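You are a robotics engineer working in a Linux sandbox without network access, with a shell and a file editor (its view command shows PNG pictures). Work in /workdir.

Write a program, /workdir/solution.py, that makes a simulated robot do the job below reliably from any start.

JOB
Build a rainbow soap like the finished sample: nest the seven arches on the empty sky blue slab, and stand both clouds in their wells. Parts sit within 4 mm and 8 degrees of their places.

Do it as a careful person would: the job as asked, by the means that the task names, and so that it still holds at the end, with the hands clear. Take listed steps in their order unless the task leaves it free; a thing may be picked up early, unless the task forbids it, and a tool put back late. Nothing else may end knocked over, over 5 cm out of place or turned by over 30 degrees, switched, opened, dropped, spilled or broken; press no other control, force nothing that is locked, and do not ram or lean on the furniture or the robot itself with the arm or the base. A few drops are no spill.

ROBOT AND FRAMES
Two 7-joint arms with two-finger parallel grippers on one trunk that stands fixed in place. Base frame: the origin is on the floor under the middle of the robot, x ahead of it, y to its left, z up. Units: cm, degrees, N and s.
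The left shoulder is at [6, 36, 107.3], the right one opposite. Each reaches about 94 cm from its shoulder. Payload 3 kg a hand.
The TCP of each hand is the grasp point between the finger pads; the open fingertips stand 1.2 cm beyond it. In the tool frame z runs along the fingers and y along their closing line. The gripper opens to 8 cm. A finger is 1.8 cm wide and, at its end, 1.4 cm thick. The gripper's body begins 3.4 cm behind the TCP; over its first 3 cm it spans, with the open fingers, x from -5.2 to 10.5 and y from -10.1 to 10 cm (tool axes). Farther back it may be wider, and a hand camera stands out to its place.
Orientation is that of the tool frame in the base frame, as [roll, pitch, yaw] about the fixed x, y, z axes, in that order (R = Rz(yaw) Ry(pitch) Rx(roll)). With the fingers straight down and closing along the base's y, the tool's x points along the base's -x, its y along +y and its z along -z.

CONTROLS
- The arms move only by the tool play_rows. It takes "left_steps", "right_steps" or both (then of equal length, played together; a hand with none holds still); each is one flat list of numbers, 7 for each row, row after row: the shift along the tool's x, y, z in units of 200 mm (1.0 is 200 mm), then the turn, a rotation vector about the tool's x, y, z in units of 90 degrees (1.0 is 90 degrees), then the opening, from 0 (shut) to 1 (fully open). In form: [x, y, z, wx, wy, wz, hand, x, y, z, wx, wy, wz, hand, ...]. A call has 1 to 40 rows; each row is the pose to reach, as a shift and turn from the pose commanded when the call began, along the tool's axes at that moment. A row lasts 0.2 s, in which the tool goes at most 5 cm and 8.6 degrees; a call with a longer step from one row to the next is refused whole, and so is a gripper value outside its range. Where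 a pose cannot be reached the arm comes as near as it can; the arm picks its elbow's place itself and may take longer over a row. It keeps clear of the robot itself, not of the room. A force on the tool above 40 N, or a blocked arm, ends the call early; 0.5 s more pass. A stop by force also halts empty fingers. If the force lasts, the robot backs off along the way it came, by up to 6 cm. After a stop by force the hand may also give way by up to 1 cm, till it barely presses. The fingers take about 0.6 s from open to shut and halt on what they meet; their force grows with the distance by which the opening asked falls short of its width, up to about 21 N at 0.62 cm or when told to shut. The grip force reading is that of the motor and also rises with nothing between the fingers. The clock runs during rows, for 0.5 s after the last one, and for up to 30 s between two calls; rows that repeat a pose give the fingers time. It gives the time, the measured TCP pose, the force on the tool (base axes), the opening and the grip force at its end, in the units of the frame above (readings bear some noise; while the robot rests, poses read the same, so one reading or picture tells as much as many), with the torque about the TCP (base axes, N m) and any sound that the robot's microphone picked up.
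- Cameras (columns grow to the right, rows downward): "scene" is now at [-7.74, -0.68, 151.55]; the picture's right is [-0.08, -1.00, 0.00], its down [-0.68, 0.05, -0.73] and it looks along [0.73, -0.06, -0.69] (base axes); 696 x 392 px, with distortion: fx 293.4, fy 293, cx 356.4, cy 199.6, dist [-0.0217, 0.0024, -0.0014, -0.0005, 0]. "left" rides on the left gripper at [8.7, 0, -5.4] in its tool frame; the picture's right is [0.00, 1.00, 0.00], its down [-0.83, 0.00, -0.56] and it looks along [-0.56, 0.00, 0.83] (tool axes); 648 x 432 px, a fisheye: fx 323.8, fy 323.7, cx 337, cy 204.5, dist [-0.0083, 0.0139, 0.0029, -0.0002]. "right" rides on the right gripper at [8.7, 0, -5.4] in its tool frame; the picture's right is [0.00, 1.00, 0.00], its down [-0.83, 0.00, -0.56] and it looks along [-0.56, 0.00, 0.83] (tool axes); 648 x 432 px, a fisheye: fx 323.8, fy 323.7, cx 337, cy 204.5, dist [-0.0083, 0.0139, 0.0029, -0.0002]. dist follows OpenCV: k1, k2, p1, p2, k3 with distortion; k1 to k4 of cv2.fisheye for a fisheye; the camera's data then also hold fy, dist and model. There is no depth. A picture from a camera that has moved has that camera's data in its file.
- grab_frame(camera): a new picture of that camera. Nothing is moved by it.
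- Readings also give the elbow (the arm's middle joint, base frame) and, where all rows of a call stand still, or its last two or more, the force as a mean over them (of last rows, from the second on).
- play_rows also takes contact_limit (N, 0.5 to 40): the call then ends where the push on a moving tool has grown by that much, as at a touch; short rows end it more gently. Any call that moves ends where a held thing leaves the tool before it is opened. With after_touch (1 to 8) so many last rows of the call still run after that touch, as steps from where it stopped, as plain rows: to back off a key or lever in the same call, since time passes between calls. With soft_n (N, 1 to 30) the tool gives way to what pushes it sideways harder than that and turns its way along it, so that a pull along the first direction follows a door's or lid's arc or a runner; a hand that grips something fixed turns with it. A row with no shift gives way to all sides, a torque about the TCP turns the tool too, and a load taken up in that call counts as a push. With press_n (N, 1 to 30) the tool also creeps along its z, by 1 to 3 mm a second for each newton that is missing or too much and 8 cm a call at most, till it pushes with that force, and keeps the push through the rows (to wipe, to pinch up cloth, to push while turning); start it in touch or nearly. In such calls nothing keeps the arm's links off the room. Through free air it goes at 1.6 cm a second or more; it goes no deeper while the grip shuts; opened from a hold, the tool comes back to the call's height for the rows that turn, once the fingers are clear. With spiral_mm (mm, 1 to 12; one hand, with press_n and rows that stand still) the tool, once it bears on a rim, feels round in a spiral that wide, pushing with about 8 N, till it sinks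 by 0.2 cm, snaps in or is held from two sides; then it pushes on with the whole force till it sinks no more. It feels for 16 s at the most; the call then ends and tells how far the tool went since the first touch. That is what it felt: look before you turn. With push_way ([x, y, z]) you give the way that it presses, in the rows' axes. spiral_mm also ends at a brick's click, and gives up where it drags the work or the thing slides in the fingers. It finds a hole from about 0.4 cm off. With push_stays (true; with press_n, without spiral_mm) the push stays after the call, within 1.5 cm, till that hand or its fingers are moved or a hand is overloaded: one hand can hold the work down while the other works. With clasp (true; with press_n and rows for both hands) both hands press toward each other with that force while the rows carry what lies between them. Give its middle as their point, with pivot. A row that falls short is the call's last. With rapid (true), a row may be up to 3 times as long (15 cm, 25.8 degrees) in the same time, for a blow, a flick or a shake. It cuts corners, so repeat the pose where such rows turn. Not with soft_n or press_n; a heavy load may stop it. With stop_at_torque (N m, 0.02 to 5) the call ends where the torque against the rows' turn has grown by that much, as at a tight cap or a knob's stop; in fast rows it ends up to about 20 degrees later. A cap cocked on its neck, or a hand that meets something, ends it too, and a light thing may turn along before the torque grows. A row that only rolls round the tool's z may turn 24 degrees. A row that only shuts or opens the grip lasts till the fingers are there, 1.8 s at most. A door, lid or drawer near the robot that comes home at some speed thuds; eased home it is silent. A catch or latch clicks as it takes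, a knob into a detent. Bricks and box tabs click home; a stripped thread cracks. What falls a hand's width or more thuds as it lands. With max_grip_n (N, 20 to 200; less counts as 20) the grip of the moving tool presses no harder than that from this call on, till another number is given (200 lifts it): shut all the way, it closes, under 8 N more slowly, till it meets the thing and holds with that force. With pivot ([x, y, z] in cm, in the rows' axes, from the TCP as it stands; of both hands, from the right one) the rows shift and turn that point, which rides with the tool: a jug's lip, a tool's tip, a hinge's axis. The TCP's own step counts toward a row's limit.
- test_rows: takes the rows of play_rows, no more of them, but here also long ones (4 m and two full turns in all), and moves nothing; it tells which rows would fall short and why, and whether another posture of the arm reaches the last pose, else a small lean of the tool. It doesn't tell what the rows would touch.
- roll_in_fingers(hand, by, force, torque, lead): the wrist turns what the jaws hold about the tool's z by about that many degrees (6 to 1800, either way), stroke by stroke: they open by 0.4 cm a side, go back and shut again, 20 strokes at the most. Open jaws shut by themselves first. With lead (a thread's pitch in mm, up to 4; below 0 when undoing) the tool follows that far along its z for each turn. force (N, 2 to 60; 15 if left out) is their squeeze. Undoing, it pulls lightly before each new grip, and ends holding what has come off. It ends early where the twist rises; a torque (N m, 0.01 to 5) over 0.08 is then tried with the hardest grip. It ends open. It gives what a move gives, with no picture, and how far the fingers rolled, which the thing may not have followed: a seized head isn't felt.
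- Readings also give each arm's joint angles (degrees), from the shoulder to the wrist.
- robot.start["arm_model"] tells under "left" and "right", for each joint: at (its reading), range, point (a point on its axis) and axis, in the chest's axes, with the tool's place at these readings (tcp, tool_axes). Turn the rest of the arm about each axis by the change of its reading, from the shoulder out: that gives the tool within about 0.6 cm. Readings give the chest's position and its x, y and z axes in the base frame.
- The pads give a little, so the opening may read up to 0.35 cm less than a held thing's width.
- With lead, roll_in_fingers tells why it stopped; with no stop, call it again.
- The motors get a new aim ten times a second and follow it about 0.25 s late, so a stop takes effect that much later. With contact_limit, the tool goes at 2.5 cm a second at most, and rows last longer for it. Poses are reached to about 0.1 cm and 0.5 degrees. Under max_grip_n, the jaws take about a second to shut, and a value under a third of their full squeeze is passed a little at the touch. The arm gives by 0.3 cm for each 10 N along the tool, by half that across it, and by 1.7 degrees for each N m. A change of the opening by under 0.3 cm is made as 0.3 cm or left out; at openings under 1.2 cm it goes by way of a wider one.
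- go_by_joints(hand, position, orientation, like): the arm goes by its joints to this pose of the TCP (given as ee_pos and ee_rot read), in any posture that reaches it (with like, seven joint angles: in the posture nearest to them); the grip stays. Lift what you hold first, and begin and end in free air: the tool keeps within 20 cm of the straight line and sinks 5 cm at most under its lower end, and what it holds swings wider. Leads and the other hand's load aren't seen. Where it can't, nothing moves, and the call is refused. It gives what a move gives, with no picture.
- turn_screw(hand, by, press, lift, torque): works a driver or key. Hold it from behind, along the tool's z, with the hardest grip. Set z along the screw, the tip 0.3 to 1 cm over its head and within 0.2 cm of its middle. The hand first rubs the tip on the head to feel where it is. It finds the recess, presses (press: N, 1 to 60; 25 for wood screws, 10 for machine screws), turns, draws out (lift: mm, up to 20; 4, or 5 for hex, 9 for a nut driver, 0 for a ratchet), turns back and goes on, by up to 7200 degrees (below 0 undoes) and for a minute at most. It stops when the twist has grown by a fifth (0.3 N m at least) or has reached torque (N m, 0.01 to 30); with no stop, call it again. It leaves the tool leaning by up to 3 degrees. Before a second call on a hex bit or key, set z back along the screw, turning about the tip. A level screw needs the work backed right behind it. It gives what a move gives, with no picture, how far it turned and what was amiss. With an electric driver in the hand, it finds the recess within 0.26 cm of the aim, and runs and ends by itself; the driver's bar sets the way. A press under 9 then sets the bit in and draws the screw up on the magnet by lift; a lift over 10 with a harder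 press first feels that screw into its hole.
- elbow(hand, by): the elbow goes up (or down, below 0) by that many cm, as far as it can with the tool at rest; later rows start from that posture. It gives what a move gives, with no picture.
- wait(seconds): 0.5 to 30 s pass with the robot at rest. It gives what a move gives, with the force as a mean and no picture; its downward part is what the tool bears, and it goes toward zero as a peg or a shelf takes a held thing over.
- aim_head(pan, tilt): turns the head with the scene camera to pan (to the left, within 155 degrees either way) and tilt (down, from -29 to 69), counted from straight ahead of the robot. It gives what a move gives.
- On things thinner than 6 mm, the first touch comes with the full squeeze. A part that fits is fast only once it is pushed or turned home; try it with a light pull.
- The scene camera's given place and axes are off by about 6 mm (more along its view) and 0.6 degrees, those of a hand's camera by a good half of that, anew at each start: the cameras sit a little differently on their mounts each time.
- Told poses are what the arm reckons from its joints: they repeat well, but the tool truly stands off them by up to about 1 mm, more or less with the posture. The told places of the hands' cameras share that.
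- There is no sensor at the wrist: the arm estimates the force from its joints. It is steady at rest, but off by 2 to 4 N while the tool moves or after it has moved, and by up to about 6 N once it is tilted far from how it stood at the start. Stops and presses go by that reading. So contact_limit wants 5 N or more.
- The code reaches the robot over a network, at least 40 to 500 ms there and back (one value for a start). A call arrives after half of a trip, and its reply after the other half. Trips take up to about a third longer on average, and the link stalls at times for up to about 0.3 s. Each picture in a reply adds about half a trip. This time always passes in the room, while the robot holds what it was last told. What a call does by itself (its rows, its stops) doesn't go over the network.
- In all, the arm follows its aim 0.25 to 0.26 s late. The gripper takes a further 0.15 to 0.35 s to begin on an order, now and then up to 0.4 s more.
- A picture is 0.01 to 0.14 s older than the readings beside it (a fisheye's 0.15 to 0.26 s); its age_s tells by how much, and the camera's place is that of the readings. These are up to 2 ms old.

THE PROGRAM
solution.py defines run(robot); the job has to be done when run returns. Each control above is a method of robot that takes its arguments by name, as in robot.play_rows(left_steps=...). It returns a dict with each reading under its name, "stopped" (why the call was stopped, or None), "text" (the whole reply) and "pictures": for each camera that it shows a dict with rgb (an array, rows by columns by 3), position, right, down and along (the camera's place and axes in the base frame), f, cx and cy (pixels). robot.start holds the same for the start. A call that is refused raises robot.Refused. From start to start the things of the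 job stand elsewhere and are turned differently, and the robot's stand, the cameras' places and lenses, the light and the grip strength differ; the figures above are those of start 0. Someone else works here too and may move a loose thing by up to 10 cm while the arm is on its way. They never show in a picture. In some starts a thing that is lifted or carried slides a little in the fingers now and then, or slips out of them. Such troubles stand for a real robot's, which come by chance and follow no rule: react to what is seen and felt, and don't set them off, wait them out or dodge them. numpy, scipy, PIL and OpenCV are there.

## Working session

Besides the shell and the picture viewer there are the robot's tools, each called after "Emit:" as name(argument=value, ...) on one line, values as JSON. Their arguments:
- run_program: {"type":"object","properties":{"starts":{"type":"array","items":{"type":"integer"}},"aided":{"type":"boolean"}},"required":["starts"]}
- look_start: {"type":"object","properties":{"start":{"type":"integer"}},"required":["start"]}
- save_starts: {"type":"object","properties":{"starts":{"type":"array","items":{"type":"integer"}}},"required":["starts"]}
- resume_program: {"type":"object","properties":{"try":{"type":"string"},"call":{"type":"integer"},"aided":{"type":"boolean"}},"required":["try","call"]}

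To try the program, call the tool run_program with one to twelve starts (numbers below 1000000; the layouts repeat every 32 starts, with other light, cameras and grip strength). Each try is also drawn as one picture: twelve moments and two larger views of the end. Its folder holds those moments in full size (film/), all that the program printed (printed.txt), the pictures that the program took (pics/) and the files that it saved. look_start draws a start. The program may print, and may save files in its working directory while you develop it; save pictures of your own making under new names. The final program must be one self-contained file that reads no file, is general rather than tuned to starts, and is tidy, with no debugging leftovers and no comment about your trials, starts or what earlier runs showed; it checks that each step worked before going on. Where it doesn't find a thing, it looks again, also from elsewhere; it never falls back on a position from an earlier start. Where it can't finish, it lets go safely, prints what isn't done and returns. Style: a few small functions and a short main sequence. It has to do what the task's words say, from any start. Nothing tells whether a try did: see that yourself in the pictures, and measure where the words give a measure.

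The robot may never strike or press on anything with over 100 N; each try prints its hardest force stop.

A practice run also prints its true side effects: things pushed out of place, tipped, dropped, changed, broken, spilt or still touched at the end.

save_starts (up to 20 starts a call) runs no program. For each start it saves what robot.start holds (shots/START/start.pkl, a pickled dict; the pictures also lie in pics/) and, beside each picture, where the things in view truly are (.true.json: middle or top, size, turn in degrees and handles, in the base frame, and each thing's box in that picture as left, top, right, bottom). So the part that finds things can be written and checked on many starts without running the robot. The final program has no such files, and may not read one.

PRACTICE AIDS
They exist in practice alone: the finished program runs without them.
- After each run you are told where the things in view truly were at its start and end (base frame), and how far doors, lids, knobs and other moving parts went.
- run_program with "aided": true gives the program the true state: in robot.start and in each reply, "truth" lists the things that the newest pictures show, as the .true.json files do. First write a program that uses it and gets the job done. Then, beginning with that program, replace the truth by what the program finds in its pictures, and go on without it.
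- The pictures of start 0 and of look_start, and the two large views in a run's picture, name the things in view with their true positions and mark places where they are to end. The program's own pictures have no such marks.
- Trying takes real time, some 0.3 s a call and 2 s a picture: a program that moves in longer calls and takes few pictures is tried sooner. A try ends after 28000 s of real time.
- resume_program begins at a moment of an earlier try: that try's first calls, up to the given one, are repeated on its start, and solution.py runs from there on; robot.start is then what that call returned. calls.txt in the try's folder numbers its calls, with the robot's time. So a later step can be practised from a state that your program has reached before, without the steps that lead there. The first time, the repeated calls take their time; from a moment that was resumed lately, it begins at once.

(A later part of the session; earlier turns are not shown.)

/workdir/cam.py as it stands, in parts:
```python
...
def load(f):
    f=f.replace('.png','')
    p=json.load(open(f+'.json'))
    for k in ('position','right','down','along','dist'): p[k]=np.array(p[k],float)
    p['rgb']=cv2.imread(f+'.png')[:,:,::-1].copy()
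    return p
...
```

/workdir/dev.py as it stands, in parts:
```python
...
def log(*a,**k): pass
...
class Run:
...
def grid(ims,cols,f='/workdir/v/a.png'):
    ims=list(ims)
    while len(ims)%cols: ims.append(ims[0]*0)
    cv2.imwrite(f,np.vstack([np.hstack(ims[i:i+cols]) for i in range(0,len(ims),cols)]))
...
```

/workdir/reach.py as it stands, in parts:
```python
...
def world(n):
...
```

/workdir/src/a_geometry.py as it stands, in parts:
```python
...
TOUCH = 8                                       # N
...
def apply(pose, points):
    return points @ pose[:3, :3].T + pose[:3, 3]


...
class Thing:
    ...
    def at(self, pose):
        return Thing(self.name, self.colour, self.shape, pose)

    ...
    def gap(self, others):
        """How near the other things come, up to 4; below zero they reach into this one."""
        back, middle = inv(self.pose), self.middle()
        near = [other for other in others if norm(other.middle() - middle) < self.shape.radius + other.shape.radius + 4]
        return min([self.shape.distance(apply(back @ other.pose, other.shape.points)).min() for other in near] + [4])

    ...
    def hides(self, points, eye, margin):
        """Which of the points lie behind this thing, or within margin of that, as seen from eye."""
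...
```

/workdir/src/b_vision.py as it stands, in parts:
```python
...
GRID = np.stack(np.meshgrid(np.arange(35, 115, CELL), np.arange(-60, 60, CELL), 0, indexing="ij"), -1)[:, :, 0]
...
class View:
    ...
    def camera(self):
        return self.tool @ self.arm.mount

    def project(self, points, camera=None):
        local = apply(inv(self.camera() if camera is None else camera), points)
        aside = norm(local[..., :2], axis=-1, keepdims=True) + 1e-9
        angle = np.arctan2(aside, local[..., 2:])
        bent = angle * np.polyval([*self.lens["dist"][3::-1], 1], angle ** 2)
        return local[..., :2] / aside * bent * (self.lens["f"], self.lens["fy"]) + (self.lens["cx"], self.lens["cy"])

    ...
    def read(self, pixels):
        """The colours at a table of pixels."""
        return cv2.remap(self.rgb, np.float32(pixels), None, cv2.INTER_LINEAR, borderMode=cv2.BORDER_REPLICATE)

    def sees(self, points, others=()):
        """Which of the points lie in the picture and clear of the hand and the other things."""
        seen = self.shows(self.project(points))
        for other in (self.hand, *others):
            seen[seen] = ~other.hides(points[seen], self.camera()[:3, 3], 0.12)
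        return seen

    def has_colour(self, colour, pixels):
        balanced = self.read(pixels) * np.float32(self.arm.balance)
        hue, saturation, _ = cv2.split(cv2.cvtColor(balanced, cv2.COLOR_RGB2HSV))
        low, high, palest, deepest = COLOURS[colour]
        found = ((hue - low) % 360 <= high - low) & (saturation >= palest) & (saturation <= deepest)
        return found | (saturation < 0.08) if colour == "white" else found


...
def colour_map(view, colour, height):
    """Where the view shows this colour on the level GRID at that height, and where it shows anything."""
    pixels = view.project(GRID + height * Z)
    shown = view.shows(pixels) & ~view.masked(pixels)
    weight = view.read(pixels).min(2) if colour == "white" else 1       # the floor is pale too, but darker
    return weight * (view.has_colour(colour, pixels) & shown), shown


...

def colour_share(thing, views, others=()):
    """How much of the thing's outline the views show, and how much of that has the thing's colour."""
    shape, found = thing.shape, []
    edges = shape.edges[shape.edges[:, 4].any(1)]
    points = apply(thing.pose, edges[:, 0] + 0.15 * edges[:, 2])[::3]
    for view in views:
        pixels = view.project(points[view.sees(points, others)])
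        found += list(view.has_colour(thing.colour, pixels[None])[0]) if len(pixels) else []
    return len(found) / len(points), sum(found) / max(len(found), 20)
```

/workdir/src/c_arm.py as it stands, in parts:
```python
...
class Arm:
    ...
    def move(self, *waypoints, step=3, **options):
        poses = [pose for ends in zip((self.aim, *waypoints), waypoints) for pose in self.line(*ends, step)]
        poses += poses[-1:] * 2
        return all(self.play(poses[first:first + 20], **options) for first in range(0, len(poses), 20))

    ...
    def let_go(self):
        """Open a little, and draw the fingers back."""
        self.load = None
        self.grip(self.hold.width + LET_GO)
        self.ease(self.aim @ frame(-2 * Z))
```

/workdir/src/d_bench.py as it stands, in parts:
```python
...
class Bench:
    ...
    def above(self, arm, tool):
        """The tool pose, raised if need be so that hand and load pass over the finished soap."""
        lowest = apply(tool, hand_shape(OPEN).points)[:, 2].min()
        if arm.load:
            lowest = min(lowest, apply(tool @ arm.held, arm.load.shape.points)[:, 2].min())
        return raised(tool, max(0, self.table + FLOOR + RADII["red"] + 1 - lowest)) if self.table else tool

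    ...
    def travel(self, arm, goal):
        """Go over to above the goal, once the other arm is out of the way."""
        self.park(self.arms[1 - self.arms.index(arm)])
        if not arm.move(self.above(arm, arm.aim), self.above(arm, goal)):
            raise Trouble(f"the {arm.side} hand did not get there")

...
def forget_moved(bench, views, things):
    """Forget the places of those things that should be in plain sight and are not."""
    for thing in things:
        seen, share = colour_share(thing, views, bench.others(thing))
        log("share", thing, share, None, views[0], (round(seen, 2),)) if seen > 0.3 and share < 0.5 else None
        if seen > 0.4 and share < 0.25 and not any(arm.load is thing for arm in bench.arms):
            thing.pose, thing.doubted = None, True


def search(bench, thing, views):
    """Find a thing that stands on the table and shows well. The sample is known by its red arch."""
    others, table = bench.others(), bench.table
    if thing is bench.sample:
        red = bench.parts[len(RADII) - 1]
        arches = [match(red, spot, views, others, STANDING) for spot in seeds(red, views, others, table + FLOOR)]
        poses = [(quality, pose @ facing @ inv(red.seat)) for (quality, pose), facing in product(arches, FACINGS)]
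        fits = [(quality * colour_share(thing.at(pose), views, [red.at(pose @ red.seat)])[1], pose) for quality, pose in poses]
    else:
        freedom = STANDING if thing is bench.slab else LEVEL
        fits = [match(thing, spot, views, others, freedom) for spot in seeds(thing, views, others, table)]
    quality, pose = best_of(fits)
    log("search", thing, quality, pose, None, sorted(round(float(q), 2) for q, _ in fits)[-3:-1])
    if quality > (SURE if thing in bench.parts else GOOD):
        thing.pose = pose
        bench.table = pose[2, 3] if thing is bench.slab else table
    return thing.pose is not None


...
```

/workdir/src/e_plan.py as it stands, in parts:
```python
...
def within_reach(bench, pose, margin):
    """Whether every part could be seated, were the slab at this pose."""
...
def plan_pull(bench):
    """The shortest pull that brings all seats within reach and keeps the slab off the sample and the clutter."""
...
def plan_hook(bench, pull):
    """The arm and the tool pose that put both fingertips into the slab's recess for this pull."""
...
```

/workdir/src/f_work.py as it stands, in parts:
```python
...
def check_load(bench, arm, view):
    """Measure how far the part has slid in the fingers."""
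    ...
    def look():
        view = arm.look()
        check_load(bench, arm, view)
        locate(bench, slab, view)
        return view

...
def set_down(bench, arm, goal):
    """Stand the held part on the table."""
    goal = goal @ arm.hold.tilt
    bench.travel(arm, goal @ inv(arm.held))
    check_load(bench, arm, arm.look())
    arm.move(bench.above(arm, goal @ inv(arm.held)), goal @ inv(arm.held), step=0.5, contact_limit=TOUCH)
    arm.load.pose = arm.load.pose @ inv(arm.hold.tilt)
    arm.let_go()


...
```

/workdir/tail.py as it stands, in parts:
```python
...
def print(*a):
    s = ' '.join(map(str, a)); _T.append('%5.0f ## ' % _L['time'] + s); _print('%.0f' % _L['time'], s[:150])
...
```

```bash
cd /workdir && python3 - <<'E'
p='src/b_vision.py'; s=open(p).read()
i=s.index('def colour_share(')
s=s[:i]+'''def colour_share(thing, views, others=()):
    """How much of the thing the views show, and how much of that has the thing's colour."""
    edges = thing.shape.edges[thing.shape.edges[:, 4].any(1)][::3]
    points, whole, found = apply(thing.pose, edges[:, 0] + 0.15 * edges[:, 2]), 0, []
    for view in views:
        near_side = points[~thing.hides(points, view.camera()[:3, 3], -0.25)]
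        whole = max(whole, len(near_side))
        found += list(view.has_colour(thing.colour, view.project(near_side)[None])[0][view.sees(near_side, others)])
    return len(found) / whole, sum(found) / max(len(found), 20)
'''
open(p,'w').write(s)
p='src/d_bench.py'; s=open(p).read()
s=s.replace("colour_share(thing.at(pose), views, [red.at(pose @ red.seat)])[1]","colour_share(thing.at(pose), views)[1]")
s=s.replace('''        log("share", thing, share, None, views[0], (round(seen, 2),)) if seen > 0.3 and share < 0.5 else None
''','''        log("share", thing, share, None, views[0], (round(seen, 2),)) if seen > 0.3 and share < 0.7 else None
''')
open(p,'w').write(s)
p='src/f_work.py'; s=open(p).read()
s=s.replace('''    goal = goal @ arm.hold.tilt
    bench.travel(arm, goal @ inv(arm.held))
    check_load(bench, arm, arm.look())
    arm.move(bench.above(arm, goal @ inv(arm.held)), goal @ inv(arm.held), step=0.5, contact_limit=TOUCH)
    arm.load.pose = arm.load.pose @ inv(arm.hold.tilt)
    arm.let_go()
''','''    bench.travel(arm, goal @ arm.hold.tilt @ inv(arm.held))
    check_load(bench, arm, arm.look())
    tool = goal @ arm.hold.tilt @ inv(arm.held)
    arm.move(bench.above(arm, tool), tool, step=0.5, contact_limit=TOUCH)
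    arm.load.pose = goal
    arm.let_go()
''')
open(p,'w').write(s)
E
./mk.sh; cat > plan_test.py <<'E'
from reach import *
import time
for n in map(int,sys.argv[1:]):
    b=world(n); t=time.time()
    if b.slab.pose is None: continue
    b.room=np.full(GRID.shape[:2],9.)
    ok=within_reach(b,b.slab.pose,1); r=''
    if not ok:
        pull,swept=plan_pull(b); arm,h=plan_hook(b,pull) if 0 else (None,None)
        r=(pull,[p.name for p in b.parts if p.pose is not None and p.gap(swept)<2.2])
    print(n,ok,r,round(time.time()-t,1),flush=True)
E
python3 plan_test.py $(seq 0 21)
```

```text
0 False (array([-2.71, -1.3 ,  0.  ]), ['blue arch', 'cloud']) 0.6
1 False (array([-1.82, -0.83,  0.  ]), ['purple arch', 'teal arch', 'cloud']) 0.2
2 True  0.3
3 True  0.3
4 True  0.3
5 True  0.3
6 False (array([-11.89,  -5.25,   0.  ]), ['purple arch', 'teal arch', 'yellow arch', 'orange arch', 'cloud']) 8.0
7 False (array([-1.93, -0.53,  0.  ]), ['purple arch']) 0.2
8 False (array([-4.71, -1.67,  0.  ]), ['blue arch', 'cloud']) 2.5
9 True  0.2
10 True  0.2
11 True  0.2
12 True  0.3
13 False (array([-5.67, -1.96,  0.  ]), ['blue arch', 'cloud', 'cloud']) 0.3
14 True  0.3
15 True  0.2
16 True  0.2
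17 True  0.2
18 True  0.2
19 True  0.2
20 False (array([-3.6 , -1.74,  0.  ]), ['teal arch']) 0.6
21 False (array([-6.41, -2.81,  0.  ]), ['blue arch', 'teal arch', 'cloud']) 0.7
```

Emit:
run_program(starts=[13,6,2], aided=true)

```text
start 13: the program ran to its end; ended at 787 s after 366 calls; force stops 4, the hardest at 45 N; side effects: rb blue on the floor; picture: runs/013_start13/film.png
truly, at the start (base frame, cm): sky blue soap slab middle [85.2, -8.7, 77.1], turned -87.0 degrees; purple soap arch middle [84.5, -28.0, 76.7], turned 35.0 degrees; blue soap arch middle [76.2, 1.1, 77.0], turned -90.0 degrees; teal soap arch middle [76.6, -25.8, 77.4], turned -133.0 degrees; green soap arch middle [68.7, 4.0, 77.7], turned -52.0 degrees; yellow soap arch middle [70.0, -27.5, 78.0], turned -86.0 degrees; orange soap arch middle [67.4, -13.1, 78.4], turned -83.0 degrees; red soap arch middle [70.4, 21.0, 78.7], turned -78.0 degrees; soap cloud middle [77.4, -13.9, 77.3], turned -117.0 degrees; soap cloud middle [74.2, -7.5, 77.3], turned 131.0 degrees; sample sign middle [77.2, 10.1, 77.1], turned -101.0 degrees
truly, at the end (base frame, cm): sky blue soap slab middle [79.2, -10.3, 77.1], turned -87.0 degrees; purple soap arch middle [80.3, -10.2, 78.1], turned 93.0 degrees; blue soap arch middle [57.0, 14.1, 1.0], turned 126.0 degrees; teal soap arch middle [76.6, -25.8, 77.4], turned -133.0 degrees; green soap arch middle [68.7, 4.0, 77.7], turned -52.0 degrees; yellow soap arch middle [70.0, -27.5, 78.0], turned -86.0 degrees; orange soap arch middle [65.0, 29.9, 78.4], turned -135.0 degrees; red soap arch middle [70.4, 21.0, 78.7], turned -78.0 degrees; soap cloud middle [67.0, -20.1, 77.4], turned -180.0 degrees; soap cloud middle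 [67.0, -4.0, 77.4], turned -135.0 degrees
was asked; the commanded pose now lies on the row's line, as far al
272    STOP stopped in row 11 (right hand): the held thing left the tool; the commanded pose is now the measured one
272 Trouble: the cloud slipped out of the fingers.
289    TEXT left hand out of reach, approached as far as the arm can: row 6 (row 6: the arm would meet the other arm; short by 2.9 cm and 1.0 degrees)
329    STOP stopped in row 19 (right hand): the force on the tool changed by as much as was asked; the commanded pose now lies on the row's line, as far a
366 Trouble: the slab is not where it was.
386    TEXT left hand out of reach, approached as far as the arm can: row 6 (row 6: the arm would meet the other arm; short by 2.9 cm and 1.0 degrees)
476    STOP stopped in row 13 (right hand): the force on the tool changed by as much as was asked; the commanded pose now lies on the row's line, as far a
476 Trouble: the right hand was stopped on its way.
491    TEXT left hand out of reach, approached as far as the arm can: row 6 (row 6: the arm would meet the other arm; short by 2.9 cm and 1.0 degrees)
549 Trouble: the blue arch was not found.
564    TEXT left hand out of reach, approached as far as the arm can: row 5 (row 5: the arm would meet the other arm; short by 1.0 cm and 0.0 degrees)
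596 Trouble: the blue arch was not found.
610    TEXT left hand out of reach, approached as far as the arm can: row 5 (row 5: the arm would meet the other arm; short by 1.0 cm and 0.0 degrees)
641 Trouble: the blue arch was not found.
656    TEXT left hand out of reach, approached as far as the arm can: row 5 (row 5: the arm would meet the other arm; short by 1.0 cm and 0.0 degrees)
687 Trouble: the blue arch was not found.
703    TEXT left hand out of reach, approached as far as the arm can: row 6 (row 6: the arm would meet the other arm; short by 1.9 cm and 0.0 degrees)
735 Trouble: the blue arch was not found.
750    TEXT left hand out of reach, approached as far as the arm can: row 6 (row 6: the arm would meet the other arm; short by 1.9 cm and 0.0 degrees)
781 Trouble: the blue arch was not found.
787 Not done: the blue arch is not in its place.
787 Not done: the teal arch is not in its place.
787 Not done: the green arch is not in its place.
787 Not done: the yellow arch is not in its place.
787 Not done: the orange arch is not in its place.
787 Not done: the red arch is not in its place.
787 Not done: the cloud is not in its place.
787 Not done: the cloud is not in its place.
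787 cpu 90

start 6: the program ran to its end; ended at 774 s after 321 calls; force stops 0; side effects: none; picture: runs/013_start6/film.png
truly, at the start (base frame, cm): sky blue soap slab middle [78.5, -4.0, 77.1], turned 91.0 degrees; purple soap arch middle [68.5, -0.5, 76.7], turned -161.0 degrees; blue soap arch middle [72.5, 6.8, 77.0], turned -78.0 degrees; teal soap arch middle [74.5, -17.8, 77.4], turned 165.0 degrees; green soap arch middle [63.8, 6.7, 77.7], turned 10.0 degrees; yellow soap arch middle [64.3, -16.8, 78.0], turned -119.0 degrees; orange soap arch middle [63.0, -5.3, 78.4], turned -93.0 degrees; red soap arch middle [66.1, 22.8, 78.7], turned -84.0 degrees; soap cloud middle [69.9, -6.4, 77.3], turned -80.0 degrees; soap cloud middle [80.7, -19.3, 77.3], turned 64.0 degrees; sample sign middle [72.1, 17.5, 77.1], turned -93.0 degrees; finished rainbow soap middle [79.5, 17.9, 79.4], turned -88.0 degrees
truly, at the end (base frame, cm): sky blue soap slab middle [66.1, -8.7, 77.1], turned 91.0 degrees; blue soap arch middle [64.9, -8.7, 78.4], turned -90.0 degrees; teal soap arch middle [64.9, -8.8, 78.8], turned -89.0 degrees; green soap arch middle [64.9, -8.8, 79.1], turned 91.0 degrees; yellow soap arch middle [64.9, -8.8, 79.4], turned 91.0 degrees; orange soap arch middle [64.9, -8.8, 79.8], turned -89.0 degrees; red soap arch middle [64.9, -8.8, 80.1], turned -89.0 degrees; soap cloud middle [68.2, -12.4, 78.7], turned 91.0 degrees; soap cloud middle [68.1, -5.1, 78.7], turned -89.0 degrees
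238    STOP stopped in row 14 (right hand): the force on the tool changed by as much as was asked; the commanded pose now lies on the row's line, as far a
238 Trouble: the right hand was stopped on its way.
257 Trouble: the slab is not where it was.
322    STOP stopped in row 8 (right hand): the force on the tool changed by as much as was asked; the commanded pose now lies on the row's line, as far al
322 Trouble: the right hand was stopped on its way.
344 Trouble: the slab is not where it was.
774 cpu 65

start 2: the program ran to its end; ended at 660 s after 334 calls; force stops 2, the hardest at 45 N; side effects: none; picture: runs/013_start2/film.png
truly, at the start (base frame, cm): sky blue soap slab middle [79.3, -10.3, 77.1], turned -78.0 degrees; purple soap arch middle [81.2, -26.3, 76.7], turned 68.0 degrees; blue soap arch middle [71.9, 1.4, 77.0], turned -86.0 degrees; teal soap arch middle [72.9, -26.8, 77.4], turned 159.0 degrees; green soap arch middle [64.3, -0.3, 77.7], turned -90.0 degrees; yellow soap arch middle [65.1, -28.7, 78.0], turned -111.0 degrees; orange soap arch middle [63.6, -13.9, 78.4], turned 104.0 degrees; red soap arch middle [65.4, 12.8, 78.7], turned -121.0 degrees; soap cloud middle [59.7, -3.1, 77.3], turned 73.0 degrees; soap cloud middle [71.0, -18.3, 77.3], turned -58.0 degrees; sample sign middle [73.0, 11.5, 77.1], turned -90.0 degrees; finished rainbow soap middle [79.2, 9.5, 79.4], turned -90.0 degrees; soap base cube middle [88.9, -21.0, 77.8], turned 5.0 degrees; soap base cube middle [90.0, -16.1, 77.8], turned -28.0 degrees; soap base cube middle [92.9, -20.3, 77.8], turned 33.0 degrees; soap cube tub middle [94.5, -18.0, 78.2], turned 3.0 degrees
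truly, at the end (base frame, cm): sky blue soap slab middle [77.5, -11.0, 77.1], turned -75.0 degrees; purple soap arch middle [78.6, -10.7, 78.1], turned 105.0 degrees; blue soap arch middle [78.6, -10.6, 78.4], turned -75.0 degrees; teal soap arch middle [78.6, -10.6, 78.8], turned 105.0 degrees; green soap arch middle [78.6, -10.6, 79.1], turned 105.0 degrees; yellow soap arch middle [78.7, -10.7, 79.4], turned 105.0 degrees; orange soap arch middle [78.7, -10.7, 79.8], turned 105.0 degrees; red soap arch middle [78.6, -10.7, 80.1], turned -75.0 degrees; soap cloud middle [76.4, -15.1, 78.7], turned 107.0 degrees; soap cloud middle [74.4, -8.0, 78.7], turned -75.0 degrees
30    STOP stopped in row 10 (right hand): the force on the tool passed its limit at 45 N (the readings are from after the stop) (hand on the other arm);
32    STOP stopped in row 4 (left hand): the force on the tool passed its limit at 45 N (the readings are from after the stop) (hand on the other arm); t
281 Trouble: the orange arch does not sit in its seat.
325    STOP stopped in row 5 (right hand): the force on the tool changed by as much as was asked; the commanded pose now lies on the row's line, as far al
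325 Trouble: the right hand was stopped on its way.
345    STOP stopped in row 16 (right hand): the force on the tool changed by as much as was asked; the commanded pose now lies on the row's line, as far a
479    STOP stopped in row 20 (right hand): the force on the tool changed by as much as was asked; the commanded pose now lies on the row's line, as far a
479 Trouble: the right hand was stopped on its way.
538    STOP stopped in row 19 (right hand): the force on the tool changed by as much as was asked; the commanded pose now lies on the row's line, as far a
538 Trouble: the right hand was stopped on its way.
579 Trouble: the cloud is not where it was.
660 cpu 46
```

```bash
cd /workdir && cut -c1-260 runs/013_start13/log.txt | head -100
```

```text
    5 search sample q0.50 [84.55 7.29 76.17] -92.7 err [-0.25 0.09 0.15] -2.7 tilt 0 [0.0, 0.35]
    5 search slab q0.77 [84.96 -8.57 76.20] 93.1 err [-0.24 0.13 0.20] 0.1 tilt 0 [0.14, 0.15]
    5 search cloud q0.88 [77.04 -13.79 76.20] 61.5 err [-0.36 0.11 0.23] -1.5 tilt 0 [0.58, 0.88]
    5 search cloud q0.88 [73.93 -7.43 76.20] -51.2 err [-0.27 0.07 0.23] -2.2 tilt 0 [0.43, 0.58]
    5 search red arch q0.64 [70.24 20.96 76.20] 102.1 err [-0.16 -0.04 0.18] 0.1 tilt 0 [0.14]
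    5 search orange arch q0.79 [67.19 -13.01 76.20] 97.1 err [-0.21 0.09 0.15] 0.1 tilt 0 [0.14, 0.22]
    5 search yellow arch q0.75 [69.74 -27.36 76.20] 93.5 err [-0.26 0.14 0.22] -0.5 tilt 0 []
    5 search green arch q0.89 [68.44 4.06 76.20] 126.9 err [-0.26 0.06 0.19] -1.1 tilt 0 [0.08]
    5 search teal arch q0.67 [76.26 -25.68 76.20] 47.2 err [-0.34 0.12 0.16] 0.2 tilt 0 []
    5 search blue arch q0.74 [75.97 1.13 76.20] 89.1 err [-0.23 0.03 0.23] -0.9 tilt 0 []
    5 search purple arch q0.74 [84.07 -27.79 76.20] 35.1 err [-0.43 0.21 0.20] 0.1 tilt 0 []
   32 ##    STOP stopped in row 9 (right hand): the force on the tool passed its limit at 40 N (the readings are from after the stop) (hand on the other arm); the commanded pose is now the measured one
   32 search red arch q0.64 [70.24 20.96 76.20] 102.1 err [-0.16 -0.04 0.18] 0.1 tilt 0 [0.11]
   35 ##    STOP stopped in row 5 (right hand): the force on the tool passed its limit at 41 N (the readings are from after the stop) (hand on the other arm); the commanded pose is now the measured one
   38 search red arch q0.78 [70.28 21.06 76.20] 102.6 err [-0.12 0.06 0.18] 0.6 tilt 0 []
   54 inspect slab q0.91 [85.31 -8.70 75.98] -87.0 err [0.11 -0.00 -0.02] 0.0 tilt 0 left v7
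   74 inspect slab q0.95 [85.25 -8.64 75.96] -87.1 err [0.05 0.06 -0.04] -0.1 tilt 0 right v10
   74 pull slab q0.00 [-5.67 -1.96 0.00]
   74 shift blue arch q11.00 [61.00 10.00 75.97] 45.0 err [-15.20 8.90 0.00] -45.0 tilt 0 (np.float64(0.41), 'left')
   90 locate blue arch q0.96 [76.16 1.08 75.97] -90.1 err [-0.04 -0.02 0.00] -0.1 tilt 0 v12
   90 share sample q0.53 (0.68,) v12
   93 locate blue arch q0.77 [76.17 1.05 75.97] -90.1 err [-0.03 -0.05 0.00] -0.1 tilt 0 v13
   98 taken blue arch q0.00 [76.22 1.05 75.97] -90.0 err [0.02 -0.05 0.00] -0.0 tilt 0 ('left', 3.37)
  100 load blue arch q0.91 [60.97 9.99 83.76] -134.9 err [-0.03 0.09 -0.01] 0.1 tilt 0 [-0.02 -0.00 -0.02 -0.16 0.00 0.12] v14
  109 shift cloud q8.00 [73.00 -2.00 75.97] 45.0 err [-1.20 5.50 -0.00] -86.0 tilt 0 (np.float64(0.18), 'right')
  122 locate cloud q1.00 [74.20 -7.50 75.97] -48.4 err [0.00 0.00 -0.00] 0.6 tilt 0 v15
  122 share teal arch q0.53 (0.35,) v15
  125 locate cloud q1.00 [74.24 -7.47 75.97] -48.3 err [0.04 0.03 -0.00] 0.7 tilt 0 v16
  130 taken cloud q0.00 [74.20 -7.43 75.97] -48.9 err [0.00 0.07 -0.00] 0.1 tilt 0 ('right', 3.92)
  134 load cloud q0.98 [72.95 -2.07 83.69] 44.4 err [-0.04 0.13 0.01] 0.4 tilt 1 [0.03 -0.00 -0.04 -0.36 -0.02 -0.03] v17
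  142 shift cloud q8.00 [73.00 -18.00 75.97] 90.0 err [-4.40 -4.10 -0.00] 27.0 tilt 0 (np.float64(0.13), 'right')
  146 locate cloud q1.00 [77.41 -13.84 75.97] 63.1 err [0.01 0.06 -0.00] 0.1 tilt 0 v18
  149 locate cloud q1.00 [77.38 -13.85 75.97] 63.1 err [-0.02 0.05 -0.00] 0.1 tilt 0 v19
  154 taken cloud q0.00 [77.31 -13.99 75.97] 62.5 err [-0.09 -0.09 -0.00] -0.5 tilt 0 ('right', 3.93)
  160 load cloud q0.79 [72.80 -18.08 83.74] -90.3 err [0.01 0.01 -0.03] -0.3 tilt 0 [-0.01 -0.00 -0.04 -0.25 -0.03 0.03] v20
  178 locate slab q0.92 [85.18 -8.66 75.97] -86.9 err [-0.02 0.04 -0.03] 0.1 tilt 0 v21
  185 ##    STOP stopped in row 12 (right hand): the force on the tool changed by as much as was asked; the commanded pose now lies on the row's line, as far along as the tool got
  185 ## Trouble: the right hand was stopped on its way.
  196 share sample q0.68 (1.92,) v22
  196 share slab q0.57 (1.97,) v22
  196 share yellow arch q0.68 (1.94,) v22
  196 share teal arch q0.66 (1.82,) v22
  196 share blue arch q0.00 (1.88,) v22
  196 share purple arch q0.63 (1.58,) v22
  196 search blue arch q0.08 [60.51 -4.85 75.97] 129.7 err [3.51 -18.95 76.00] 3.7 tilt 171 [0.02]
  202 ##    STOP stopped in row 10 (right hand): the force on the tool passed its limit at 44 N (the readings are from after the stop) (hand on the other arm); the commanded pose is now the measured one
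  202 share sample q0.67 (3.18,) v22
  202 share slab q0.49 (2.85,) v22
  202 share yellow arch q0.48 (3.56,) v22
  202 share teal arch q0.49 (2.46,) v22
  202 share purple arch q0.49 (2.04,) v22
  202 search blue arch q0.00 []
  205 ##    STOP stopped in row 5 (left hand): the force on the tool passed its limit at 45 N (the readings are from after the stop); the commanded pose is now the measured one
  208 share sample q0.66 (4.5,) v22
  208 share slab q0.53 (4.59,) v22
  208 share yellow arch q0.50 (4.41,) v22
  208 share teal arch q0.49 (3.28,) v22
  208 share purple arch q0.45 (2.69,) v22
  208 search blue arch q0.00 []
  216 share sample q0.67 (6.02,) v22
  216 share slab q0.53 (6.35,) v22
  216 share yellow arch q0.55 (5.33,) v22
  216 share teal arch q0.54 (4.22,) v22
  216 share purple arch q0.50 (3.68,) v22
  216 search blue arch q0.00 []
  216 pull slab q0.00 [-10.40 -3.59 0.00]
  216 shift orange arch q13.00 [65.00 30.00 75.97] 45.0 err [-2.40 43.10 -0.08] -52.0 tilt 0 (np.float64(0.27), 'left')
  228 locate orange arch q0.97 [67.44 -13.10 75.97] -82.5 err [0.04 0.00 -0.08] 0.5 tilt 0 v30
  228 share cloud q0.65 (0.56,) v30
  228 share yellow arch q0.46 (1.0,) v30
  231 locate orange arch q0.95 [67.42 -13.08 75.97] -82.7 err [0.02 0.02 -0.08] 0.3 tilt 0 v31
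  235 taken orange arch q0.00 [67.36 -13.09 75.97] -82.7 err [-0.04 0.01 -0.08] 0.3 tilt 0 ('left', 3.35)
  240 load orange arch q0.99 [65.01 30.00 83.77] -134.8 err [0.01 0.01 0.02] 0.2 tilt 0 [0.02 0.00 -0.05 0.29 0.00 -0.04] v32
  244 ##    STOP stopped in row 19 (left hand): the force on the tool changed by as much as was asked; the commanded pose now lies on the row's line, as far along as the tool got
  248 shift cloud q19.00 [67.00 -2.00 75.97] 135.0 err [-6.00 0.10 -0.10] -89.0 tilt 0 (np.float64(0.15), 'right')
  260 locate cloud q1.00 [72.96 -2.05 75.97] 44.4 err [-0.04 0.05 -0.10] 0.4 tilt 0 v33
  260 share sample q0.66 (1.0,) v33
  264 locate cloud q1.00 [72.97 -2.04 75.97] 44.5 err [-0.03 0.06 -0.10] 0.5 tilt 0 v34
  269 taken cloud q0.00 [72.77 -2.24 75.97] 43.4 err [-0.23 -0.13 -0.10] -0.6 tilt 0 ('right', 3.93)
  272 ##    STOP stopped in row 11 (right hand): the held thing left the tool; the commanded pose is now the measured one
  272 ## Trouble: the cloud slipped out of the fingers.
  279 share sample q0.66 (1.92,) v35
  279 share slab q0.56 (1.97,) v35
  279 share teal arch q0.65 (1.83,) v35
  279 share purple arch q0.64 (1.59,) v35
  279 search cloud q0.94 [69.55 -2.18 75.97] -177.5 err [-0.05 0.02 -0.10] 1.5 tilt 0 [0.48, 0.59]
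  279 search blue arch q0.06 [61.42 -8.50 75.97] 88.8 err [4.42 -22.60 76.00] -37.2 tilt 171 [0.03]
  289 ##    TEXT left hand out of reach, approached as far as the arm can: row 6 (row 6: the arm would meet the other arm; short by 2.9 cm and 1.0 degrees)
  289 share sample q0.67 (2.9,) v35
  289 share slab q0.59 (2.56,) v35
  289 share yellow arch q0.56 (3.76,) v35
  289 share teal arch q0.60 (3.35,) v35
  289 share purple arch q0.61 (2.83,) v35
  289 search blue arch q0.00 []
  296 share sample q0.67 (4.65,) v35
  296 share slab q0.58 (4.47,) v35
  296 share yellow arch q0.62 (4.42,) v35
  296 share teal arch q0.63 (4.25,) v35
  296 share purple arch q0.64 (3.83,) v35
  296 search blue arch q0.00 []
```

```bash
cd /workdir && cut -c1-330 runs/013_start2/log.txt | sed -n '10,22p'; head -20 runs/013_start2/calls.txt; grep -n "##" runs/013_start2/log.txt | cut -c1-60
```

```text
    5 search blue arch q0.65 [71.75 1.27 76.10] 94.3 err [-0.15 -0.13 0.13] 0.3 tilt 0 []
    5 search purple arch q0.74 [80.99 -26.14 76.10] 68.7 err [-0.21 0.16 0.10] 0.7 tilt 0 []
   30 ##    STOP stopped in row 10 (right hand): the force on the tool passed its limit at 45 N (the readings are from after the stop) (hand on the other arm); the commanded pose is now the measured one
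   30 search green arch q0.40 [64.12 -0.44 76.10] 97.2 err [-0.18 -0.14 0.09] 7.2 tilt 0 []
   32 ##    STOP stopped in row 4 (left hand): the force on the tool passed its limit at 45 N (the readings are from after the stop) (hand on the other arm); the commanded pose is now the measured one
   35 search green arch q0.65 [63.99 -0.42 76.10] 90.1 err [-0.31 -0.12 0.09] 0.1 tilt 0 []
   42 search green arch q0.65 [63.99 -0.42 76.10] 90.1 err [-0.31 -0.12 0.09] 0.1 tilt 0 []
   56 inspect slab q0.85 [79.38 -10.39 76.01] -77.9 err [0.08 -0.09 0.01] 0.1 tilt 0 left v9
   76 inspect slab q0.93 [79.34 -10.27 76.03] -78.0 err [0.04 0.03 0.03] -0.0 tilt 0 right v12
   90 seek green arch q0.83 [64.26 -0.25 75.91] 90.4 err [-0.03 0.14 -0.10] 0.4 tilt 0 (np.float64(0.51),) v15
   90 routes purple arch q3.00 [(1.08, 'right', 0), (1.63, 'right', 8)]
   99 locate purple arch q0.97 [81.24 -26.23 76.02] 68.3 err [0.04 0.07 0.02] 0.3 tilt 0 v17
  102 locate purple arch q1.00 [81.21 -26.20 76.02] 68.1 err [0.01 0.10 0.02] 0.1 tilt 0 v18
1 2.6 s play_rows
2 4.9 s play_rows
3 5.0 s grab_frame
4 5.1 s grab_frame
5 25.9 s play_rows
6 29.9 s play_rows
7 29.9 s grab_frame
8 30.1 s grab_frame
9 32.0 s play_rows
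10 35.2 s play_rows
11 35.3 s grab_frame
12 35.5 s grab_frame
13 38.2 s play_rows
14 41.6 s play_rows
15 41.7 s grab_frame
16 41.8 s grab_frame
17 45.2 s play_rows
18 49.4 s play_rows
19 49.5 s grab_frame
20 52.7 s play_rows
12:   30 ##    STOP stopped in row 10 (right hand): the forc
14:   32 ##    STOP stopped in row 4 (left hand): the force 
88:  281 ## Trouble: the orange arch does not sit in its sea
98:  325 ##    STOP stopped in row 5 (right hand): the force
99:  325 ## Trouble: the right hand was stopped on its way.
101:  345 ##    STOP stopped in row 16 (right hand): the for
146:  479 ##    STOP stopped in row 20 (right hand): the for
147:  479 ## Trouble: the right hand was stopped on its way.
160:  538 ##    STOP stopped in row 19 (right hand): the for
161:  538 ## Trouble: the right hand was stopped on its way.
170:  579 ## Trouble: the cloud is not where it was.
188:  660 ## cpu 46
```

View /workdir/runs/013_start13/film.png

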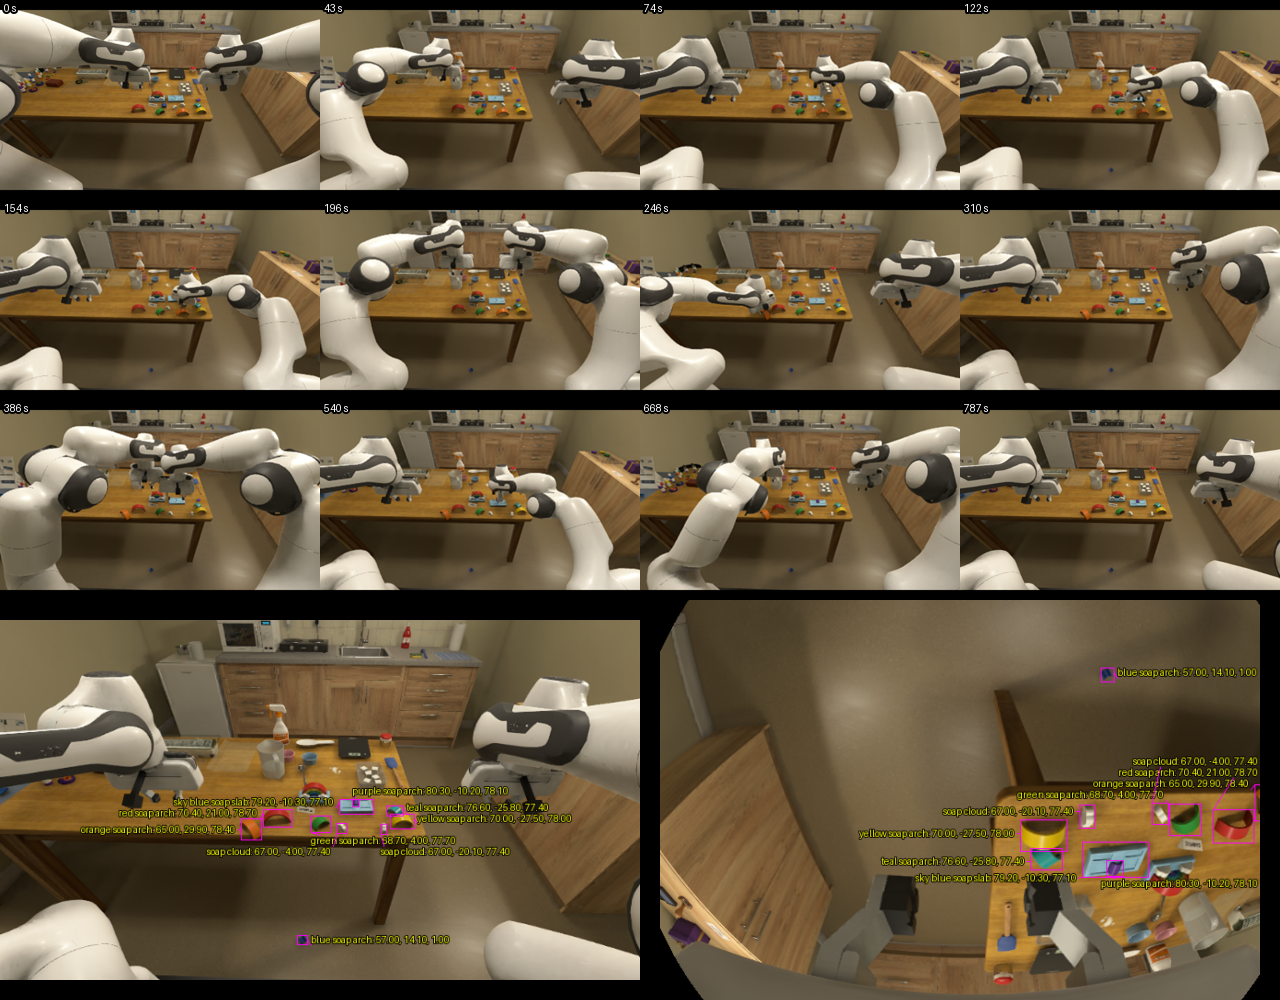

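```bash
cd /workdir && cat > maps.py <<'E'
from dev import *
r=Run(sys.argv[1]); ns=eval(sys.argv[2]); ims=[]
for n in ns:
    v=r.view(n); px=v.project(GRID+76*Z); m,sh=colour_map(v,'wood',76)
    o=(v.read(px)*255).astype(np.uint8)[:,:,::-1]*sh[...,None].astype(np.uint8)
    ims.append(np.vstack([o[::-1,::-1],np.uint8(m*255)[::-1,::-1,None].repeat(3,2)]))
grid(ims,len(ims))
E
python3 maps.py 013_start13 "range(6)"; sed -n '84,103p;140,172p' runs/013_start2/log.txt | cut -c1-200
```

```text
  272 locate slab q0.78 [77.87 -10.81 76.02] -76.8 err [0.07 -0.11 0.02] 0.2 tilt 0 v45
  278 seated orange arch q0.00 [78.76 -10.61 77.70] -77.3 [0.02 -0.13 -0.32 0.30 -0.30 0.46]
  281 locate slab q0.87 [77.60 -10.62 76.02] -76.3 err [-0.00 0.08 0.02] -0.3 tilt 0 v46
  281 verify orange arch q0.87 [78.79 -10.68 77.56] -74.2 err [-0.19 0.88 -0.19] 2.8 tilt 7 [0.34 -0.05 0.15 -6.12 -23.20 0.68] v46
  281 ## Trouble: the orange arch does not sit in its seat.
  303 verify yellow arch q0.70 [78.94 -10.55 77.43] -77.4 err [0.14 -0.13 0.04] -0.4 tilt 0 [0.25 0.04 0.02 1.08 4.73 -1.10] v49
  303 routes orange arch q6.00 [(2.81, 'right', 30), (2.81, 'right', 30)]
  311 locate orange arch q0.83 [78.73 -10.66 77.56] -74.7 err [-0.25 0.89 -0.19] 2.3 tilt 7 v52
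  313 locate orange arch q0.84 [78.74 -10.67 77.56] -74.8 err [-0.24 0.89 -0.19] 2.2 tilt 7 v53
  317 taken orange arch q0.00 [78.61 -10.70 77.58] -75.3 err [-0.36 0.86 -0.18] 1.7 tilt 7 ('right', 3.37)
  320 load orange arch q0.94 [78.82 -10.36 84.02] -77.3 err [-0.20 0.84 0.17] -0.3 tilt 23 [-0.06 0.00 -0.03 0.69 0.00 -0.46] v54
  320 locate slab q0.86 [77.59 -10.60 76.02] -76.3 err [-0.01 0.10 0.02] -0.3 tilt 0 v54
  323 load orange arch q0.98 [78.69 -10.30 79.77] -77.2 err [-0.22 0.90 0.02] -0.2 tilt 22 [-0.03 0.00 0.07 0.46 0.00 -0.42] v55
  323 locate slab q0.82 [77.58 -10.62 76.02] -76.3 err [-0.02 0.08 0.02] -0.3 tilt 0 v55
  325 ##    STOP stopped in row 5 (right hand): the force on the tool changed by as much as was asked; the commanded pose now lies on the row's line, as far along as the tool got
  325 ## Trouble: the right hand was stopped on its way.
  341 load orange arch q1.00 [65.07 -3.87 83.68] 89.9 err [-0.04 -0.67 0.03] -0.1 tilt 19 [-0.17 -0.00 -0.05 -0.31 0.00 0.05] v58
  345 ##    STOP stopped in row 16 (right hand): the force on the tool changed by as much as was asked; the commanded pose now lies on the row's line, as far along as the tool got
  361 verify yellow arch q0.82 [78.75 -10.14 77.40] -77.2 err [-0.05 0.13 0.02] -0.2 tilt 0 [-0.22 -0.02 -0.01 -0.45 -1.78 -0.86] v59
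  361 routes orange arch q11.00 [(1.14, 'right', 0), (1.33, 'right', 8)]
  459 locate cloud q1.00 [59.60 -2.99 76.02] 72.8 err [-0.10 0.11 0.05] -0.2 tilt 0 v78
  463 taken cloud q0.00 [59.60 -2.98 76.02] 73.0 err [-0.10 0.12 0.05] 0.0 tilt 0 ('right', 3.92)
  469 load cloud q0.66 [76.02 -14.94 83.89] -75.5 err [0.03 0.07 0.01] 0.5 tilt 0 [0.16 -0.00 -0.13 -0.56 -0.19 -0.00] v79
  469 locate slab q0.50 [77.48 -10.83 76.02] -77.5 err [0.18 0.07 0.02] -1.5 tilt 0 v79
  472 load cloud q0.63 [75.94 -14.91 79.63] -77.2 err [0.00 0.08 0.05] -0.2 tilt 0 [-0.08 0.00 0.03 1.54 -0.15 0.02] v80
  472 locate slab q0.47 [77.87 -10.78 76.02] -76.3 err [0.57 0.12 0.02] -0.3 tilt 0 v80
  479 ##    STOP stopped in row 20 (right hand): the force on the tool changed by as much as was asked; the commanded pose now lies on the row's line, as far along as the tool got
  479 ## Trouble: the right hand was stopped on its way.
  493 load cloud q0.98 [62.94 -1.98 83.79] -90.5 err [0.01 0.11 0.02] -0.5 tilt 4 [0.01 -0.00 -0.11 1.27 0.27 -0.17] v83
  511 verify red arch q0.89 [78.61 -10.54 77.37] -75.0 err [0.01 0.03 -0.05] 0.0 tilt 0 [-0.02 0.01 -0.04 0.16 0.61 0.17] v84
  511 verify cloud q0.88 [74.41 -7.83 77.40] -74.7 err [-0.00 0.05 0.02] 0.3 tilt 0 [-0.02 0.00 -0.01 0.73 0.56 0.48] v84
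  511 routes cloud q6.00 [(1.48, 'right', 8), (1.56, 'right', 8)]
  517 locate cloud q0.98 [63.06 -1.95 76.02] -90.6 err [-0.04 0.05 -0.05] -0.6 tilt 0 v87
  517 share slab q0.66 (0.76,) v87
  520 locate cloud q0.95 [63.07 -1.97 76.02] -90.9 err [-0.03 0.03 -0.05] -0.9 tilt 0 v88
  525 taken cloud q0.00 [63.07 -1.93 76.02] -91.3 err [-0.03 0.07 -0.05] -1.3 tilt 0 ('right', 3.92)
  528 load cloud q0.61 [76.20 -15.09 83.69] -75.6 err [-0.07 0.02 0.11] -0.6 tilt 0 [0.12 -0.00 -0.08 -1.36 -0.18 -0.06] v89
  528 locate slab q0.53 [77.88 -10.74 76.02] -75.0 err [0.48 0.16 0.02] -0.0 tilt 0 v89
  531 load cloud q0.61 [76.56 -14.92 79.43] -74.9 err [-0.09 0.07 0.05] -0.9 tilt 0 [-0.13 0.00 0.06 2.00 -0.16 0.15] v90
  531 locate slab q0.51 [77.95 -10.76 76.02] -74.9 err [0.55 0.14 0.02] 0.1 tilt 0 v90
  538 ##    STOP stopped in row 19 (right hand): the force on the tool changed by as much as was asked; the commanded pose now lies on the row's line, as far along as the tool got
  538 ## Trouble: the right hand was stopped on its way.
  552 load cloud q0.98 [63.08 -2.01 83.93] -89.9 err [-0.07 0.08 0.06] 0.1 tilt 7 [-0.08 -0.00 -0.14 2.06 0.02 0.03] v93
  570 verify red arch q0.88 [78.72 -10.63 77.35] -74.1 err [0.02 0.09 -0.07] -0.1 tilt 0 [-0.03 -0.00 -0.06 -0.12 -0.43 0.28] v94
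  570 verify cloud q0.90 [74.47 -7.99 77.38] -73.7 err [-0.03 0.10 0.01] 0.3 tilt 0 [-0.03 -0.01 -0.03 0.26 0.63 0.59] v94
  570 routes cloud q6.00 [(1.48, 'right', 8), (1.56, 'right', 8)]
  576 locate cloud q1.00 [63.18 -1.94 76.02] -89.7 err [-0.02 0.06 -0.05] 0.3 tilt 0 v97
  576 share sample q0.61 (0.47,) v97
  576 share slab q0.63 (0.33,) v97
  579 locate cloud q0.00 [63.18 -1.94 76.02] -89.7 err [0.98 8.06 -0.05] 0.3 tilt 0 v98
  579 ## Trouble: the cloud is not where it was.
  586 search cloud q0.91 [62.19 -9.87 76.02] 89.0 err [-0.01 0.13 -0.05] -1.0 tilt 0 [0.57, 0.6]
  603 verify red arch q0.89 [78.73 -10.62 77.36] -74.0 err [0.03 0.07 -0.06] -0.0 tilt 0 [-0.04 -0.02 -0.05 0.07 0.26 0.30] v101
```

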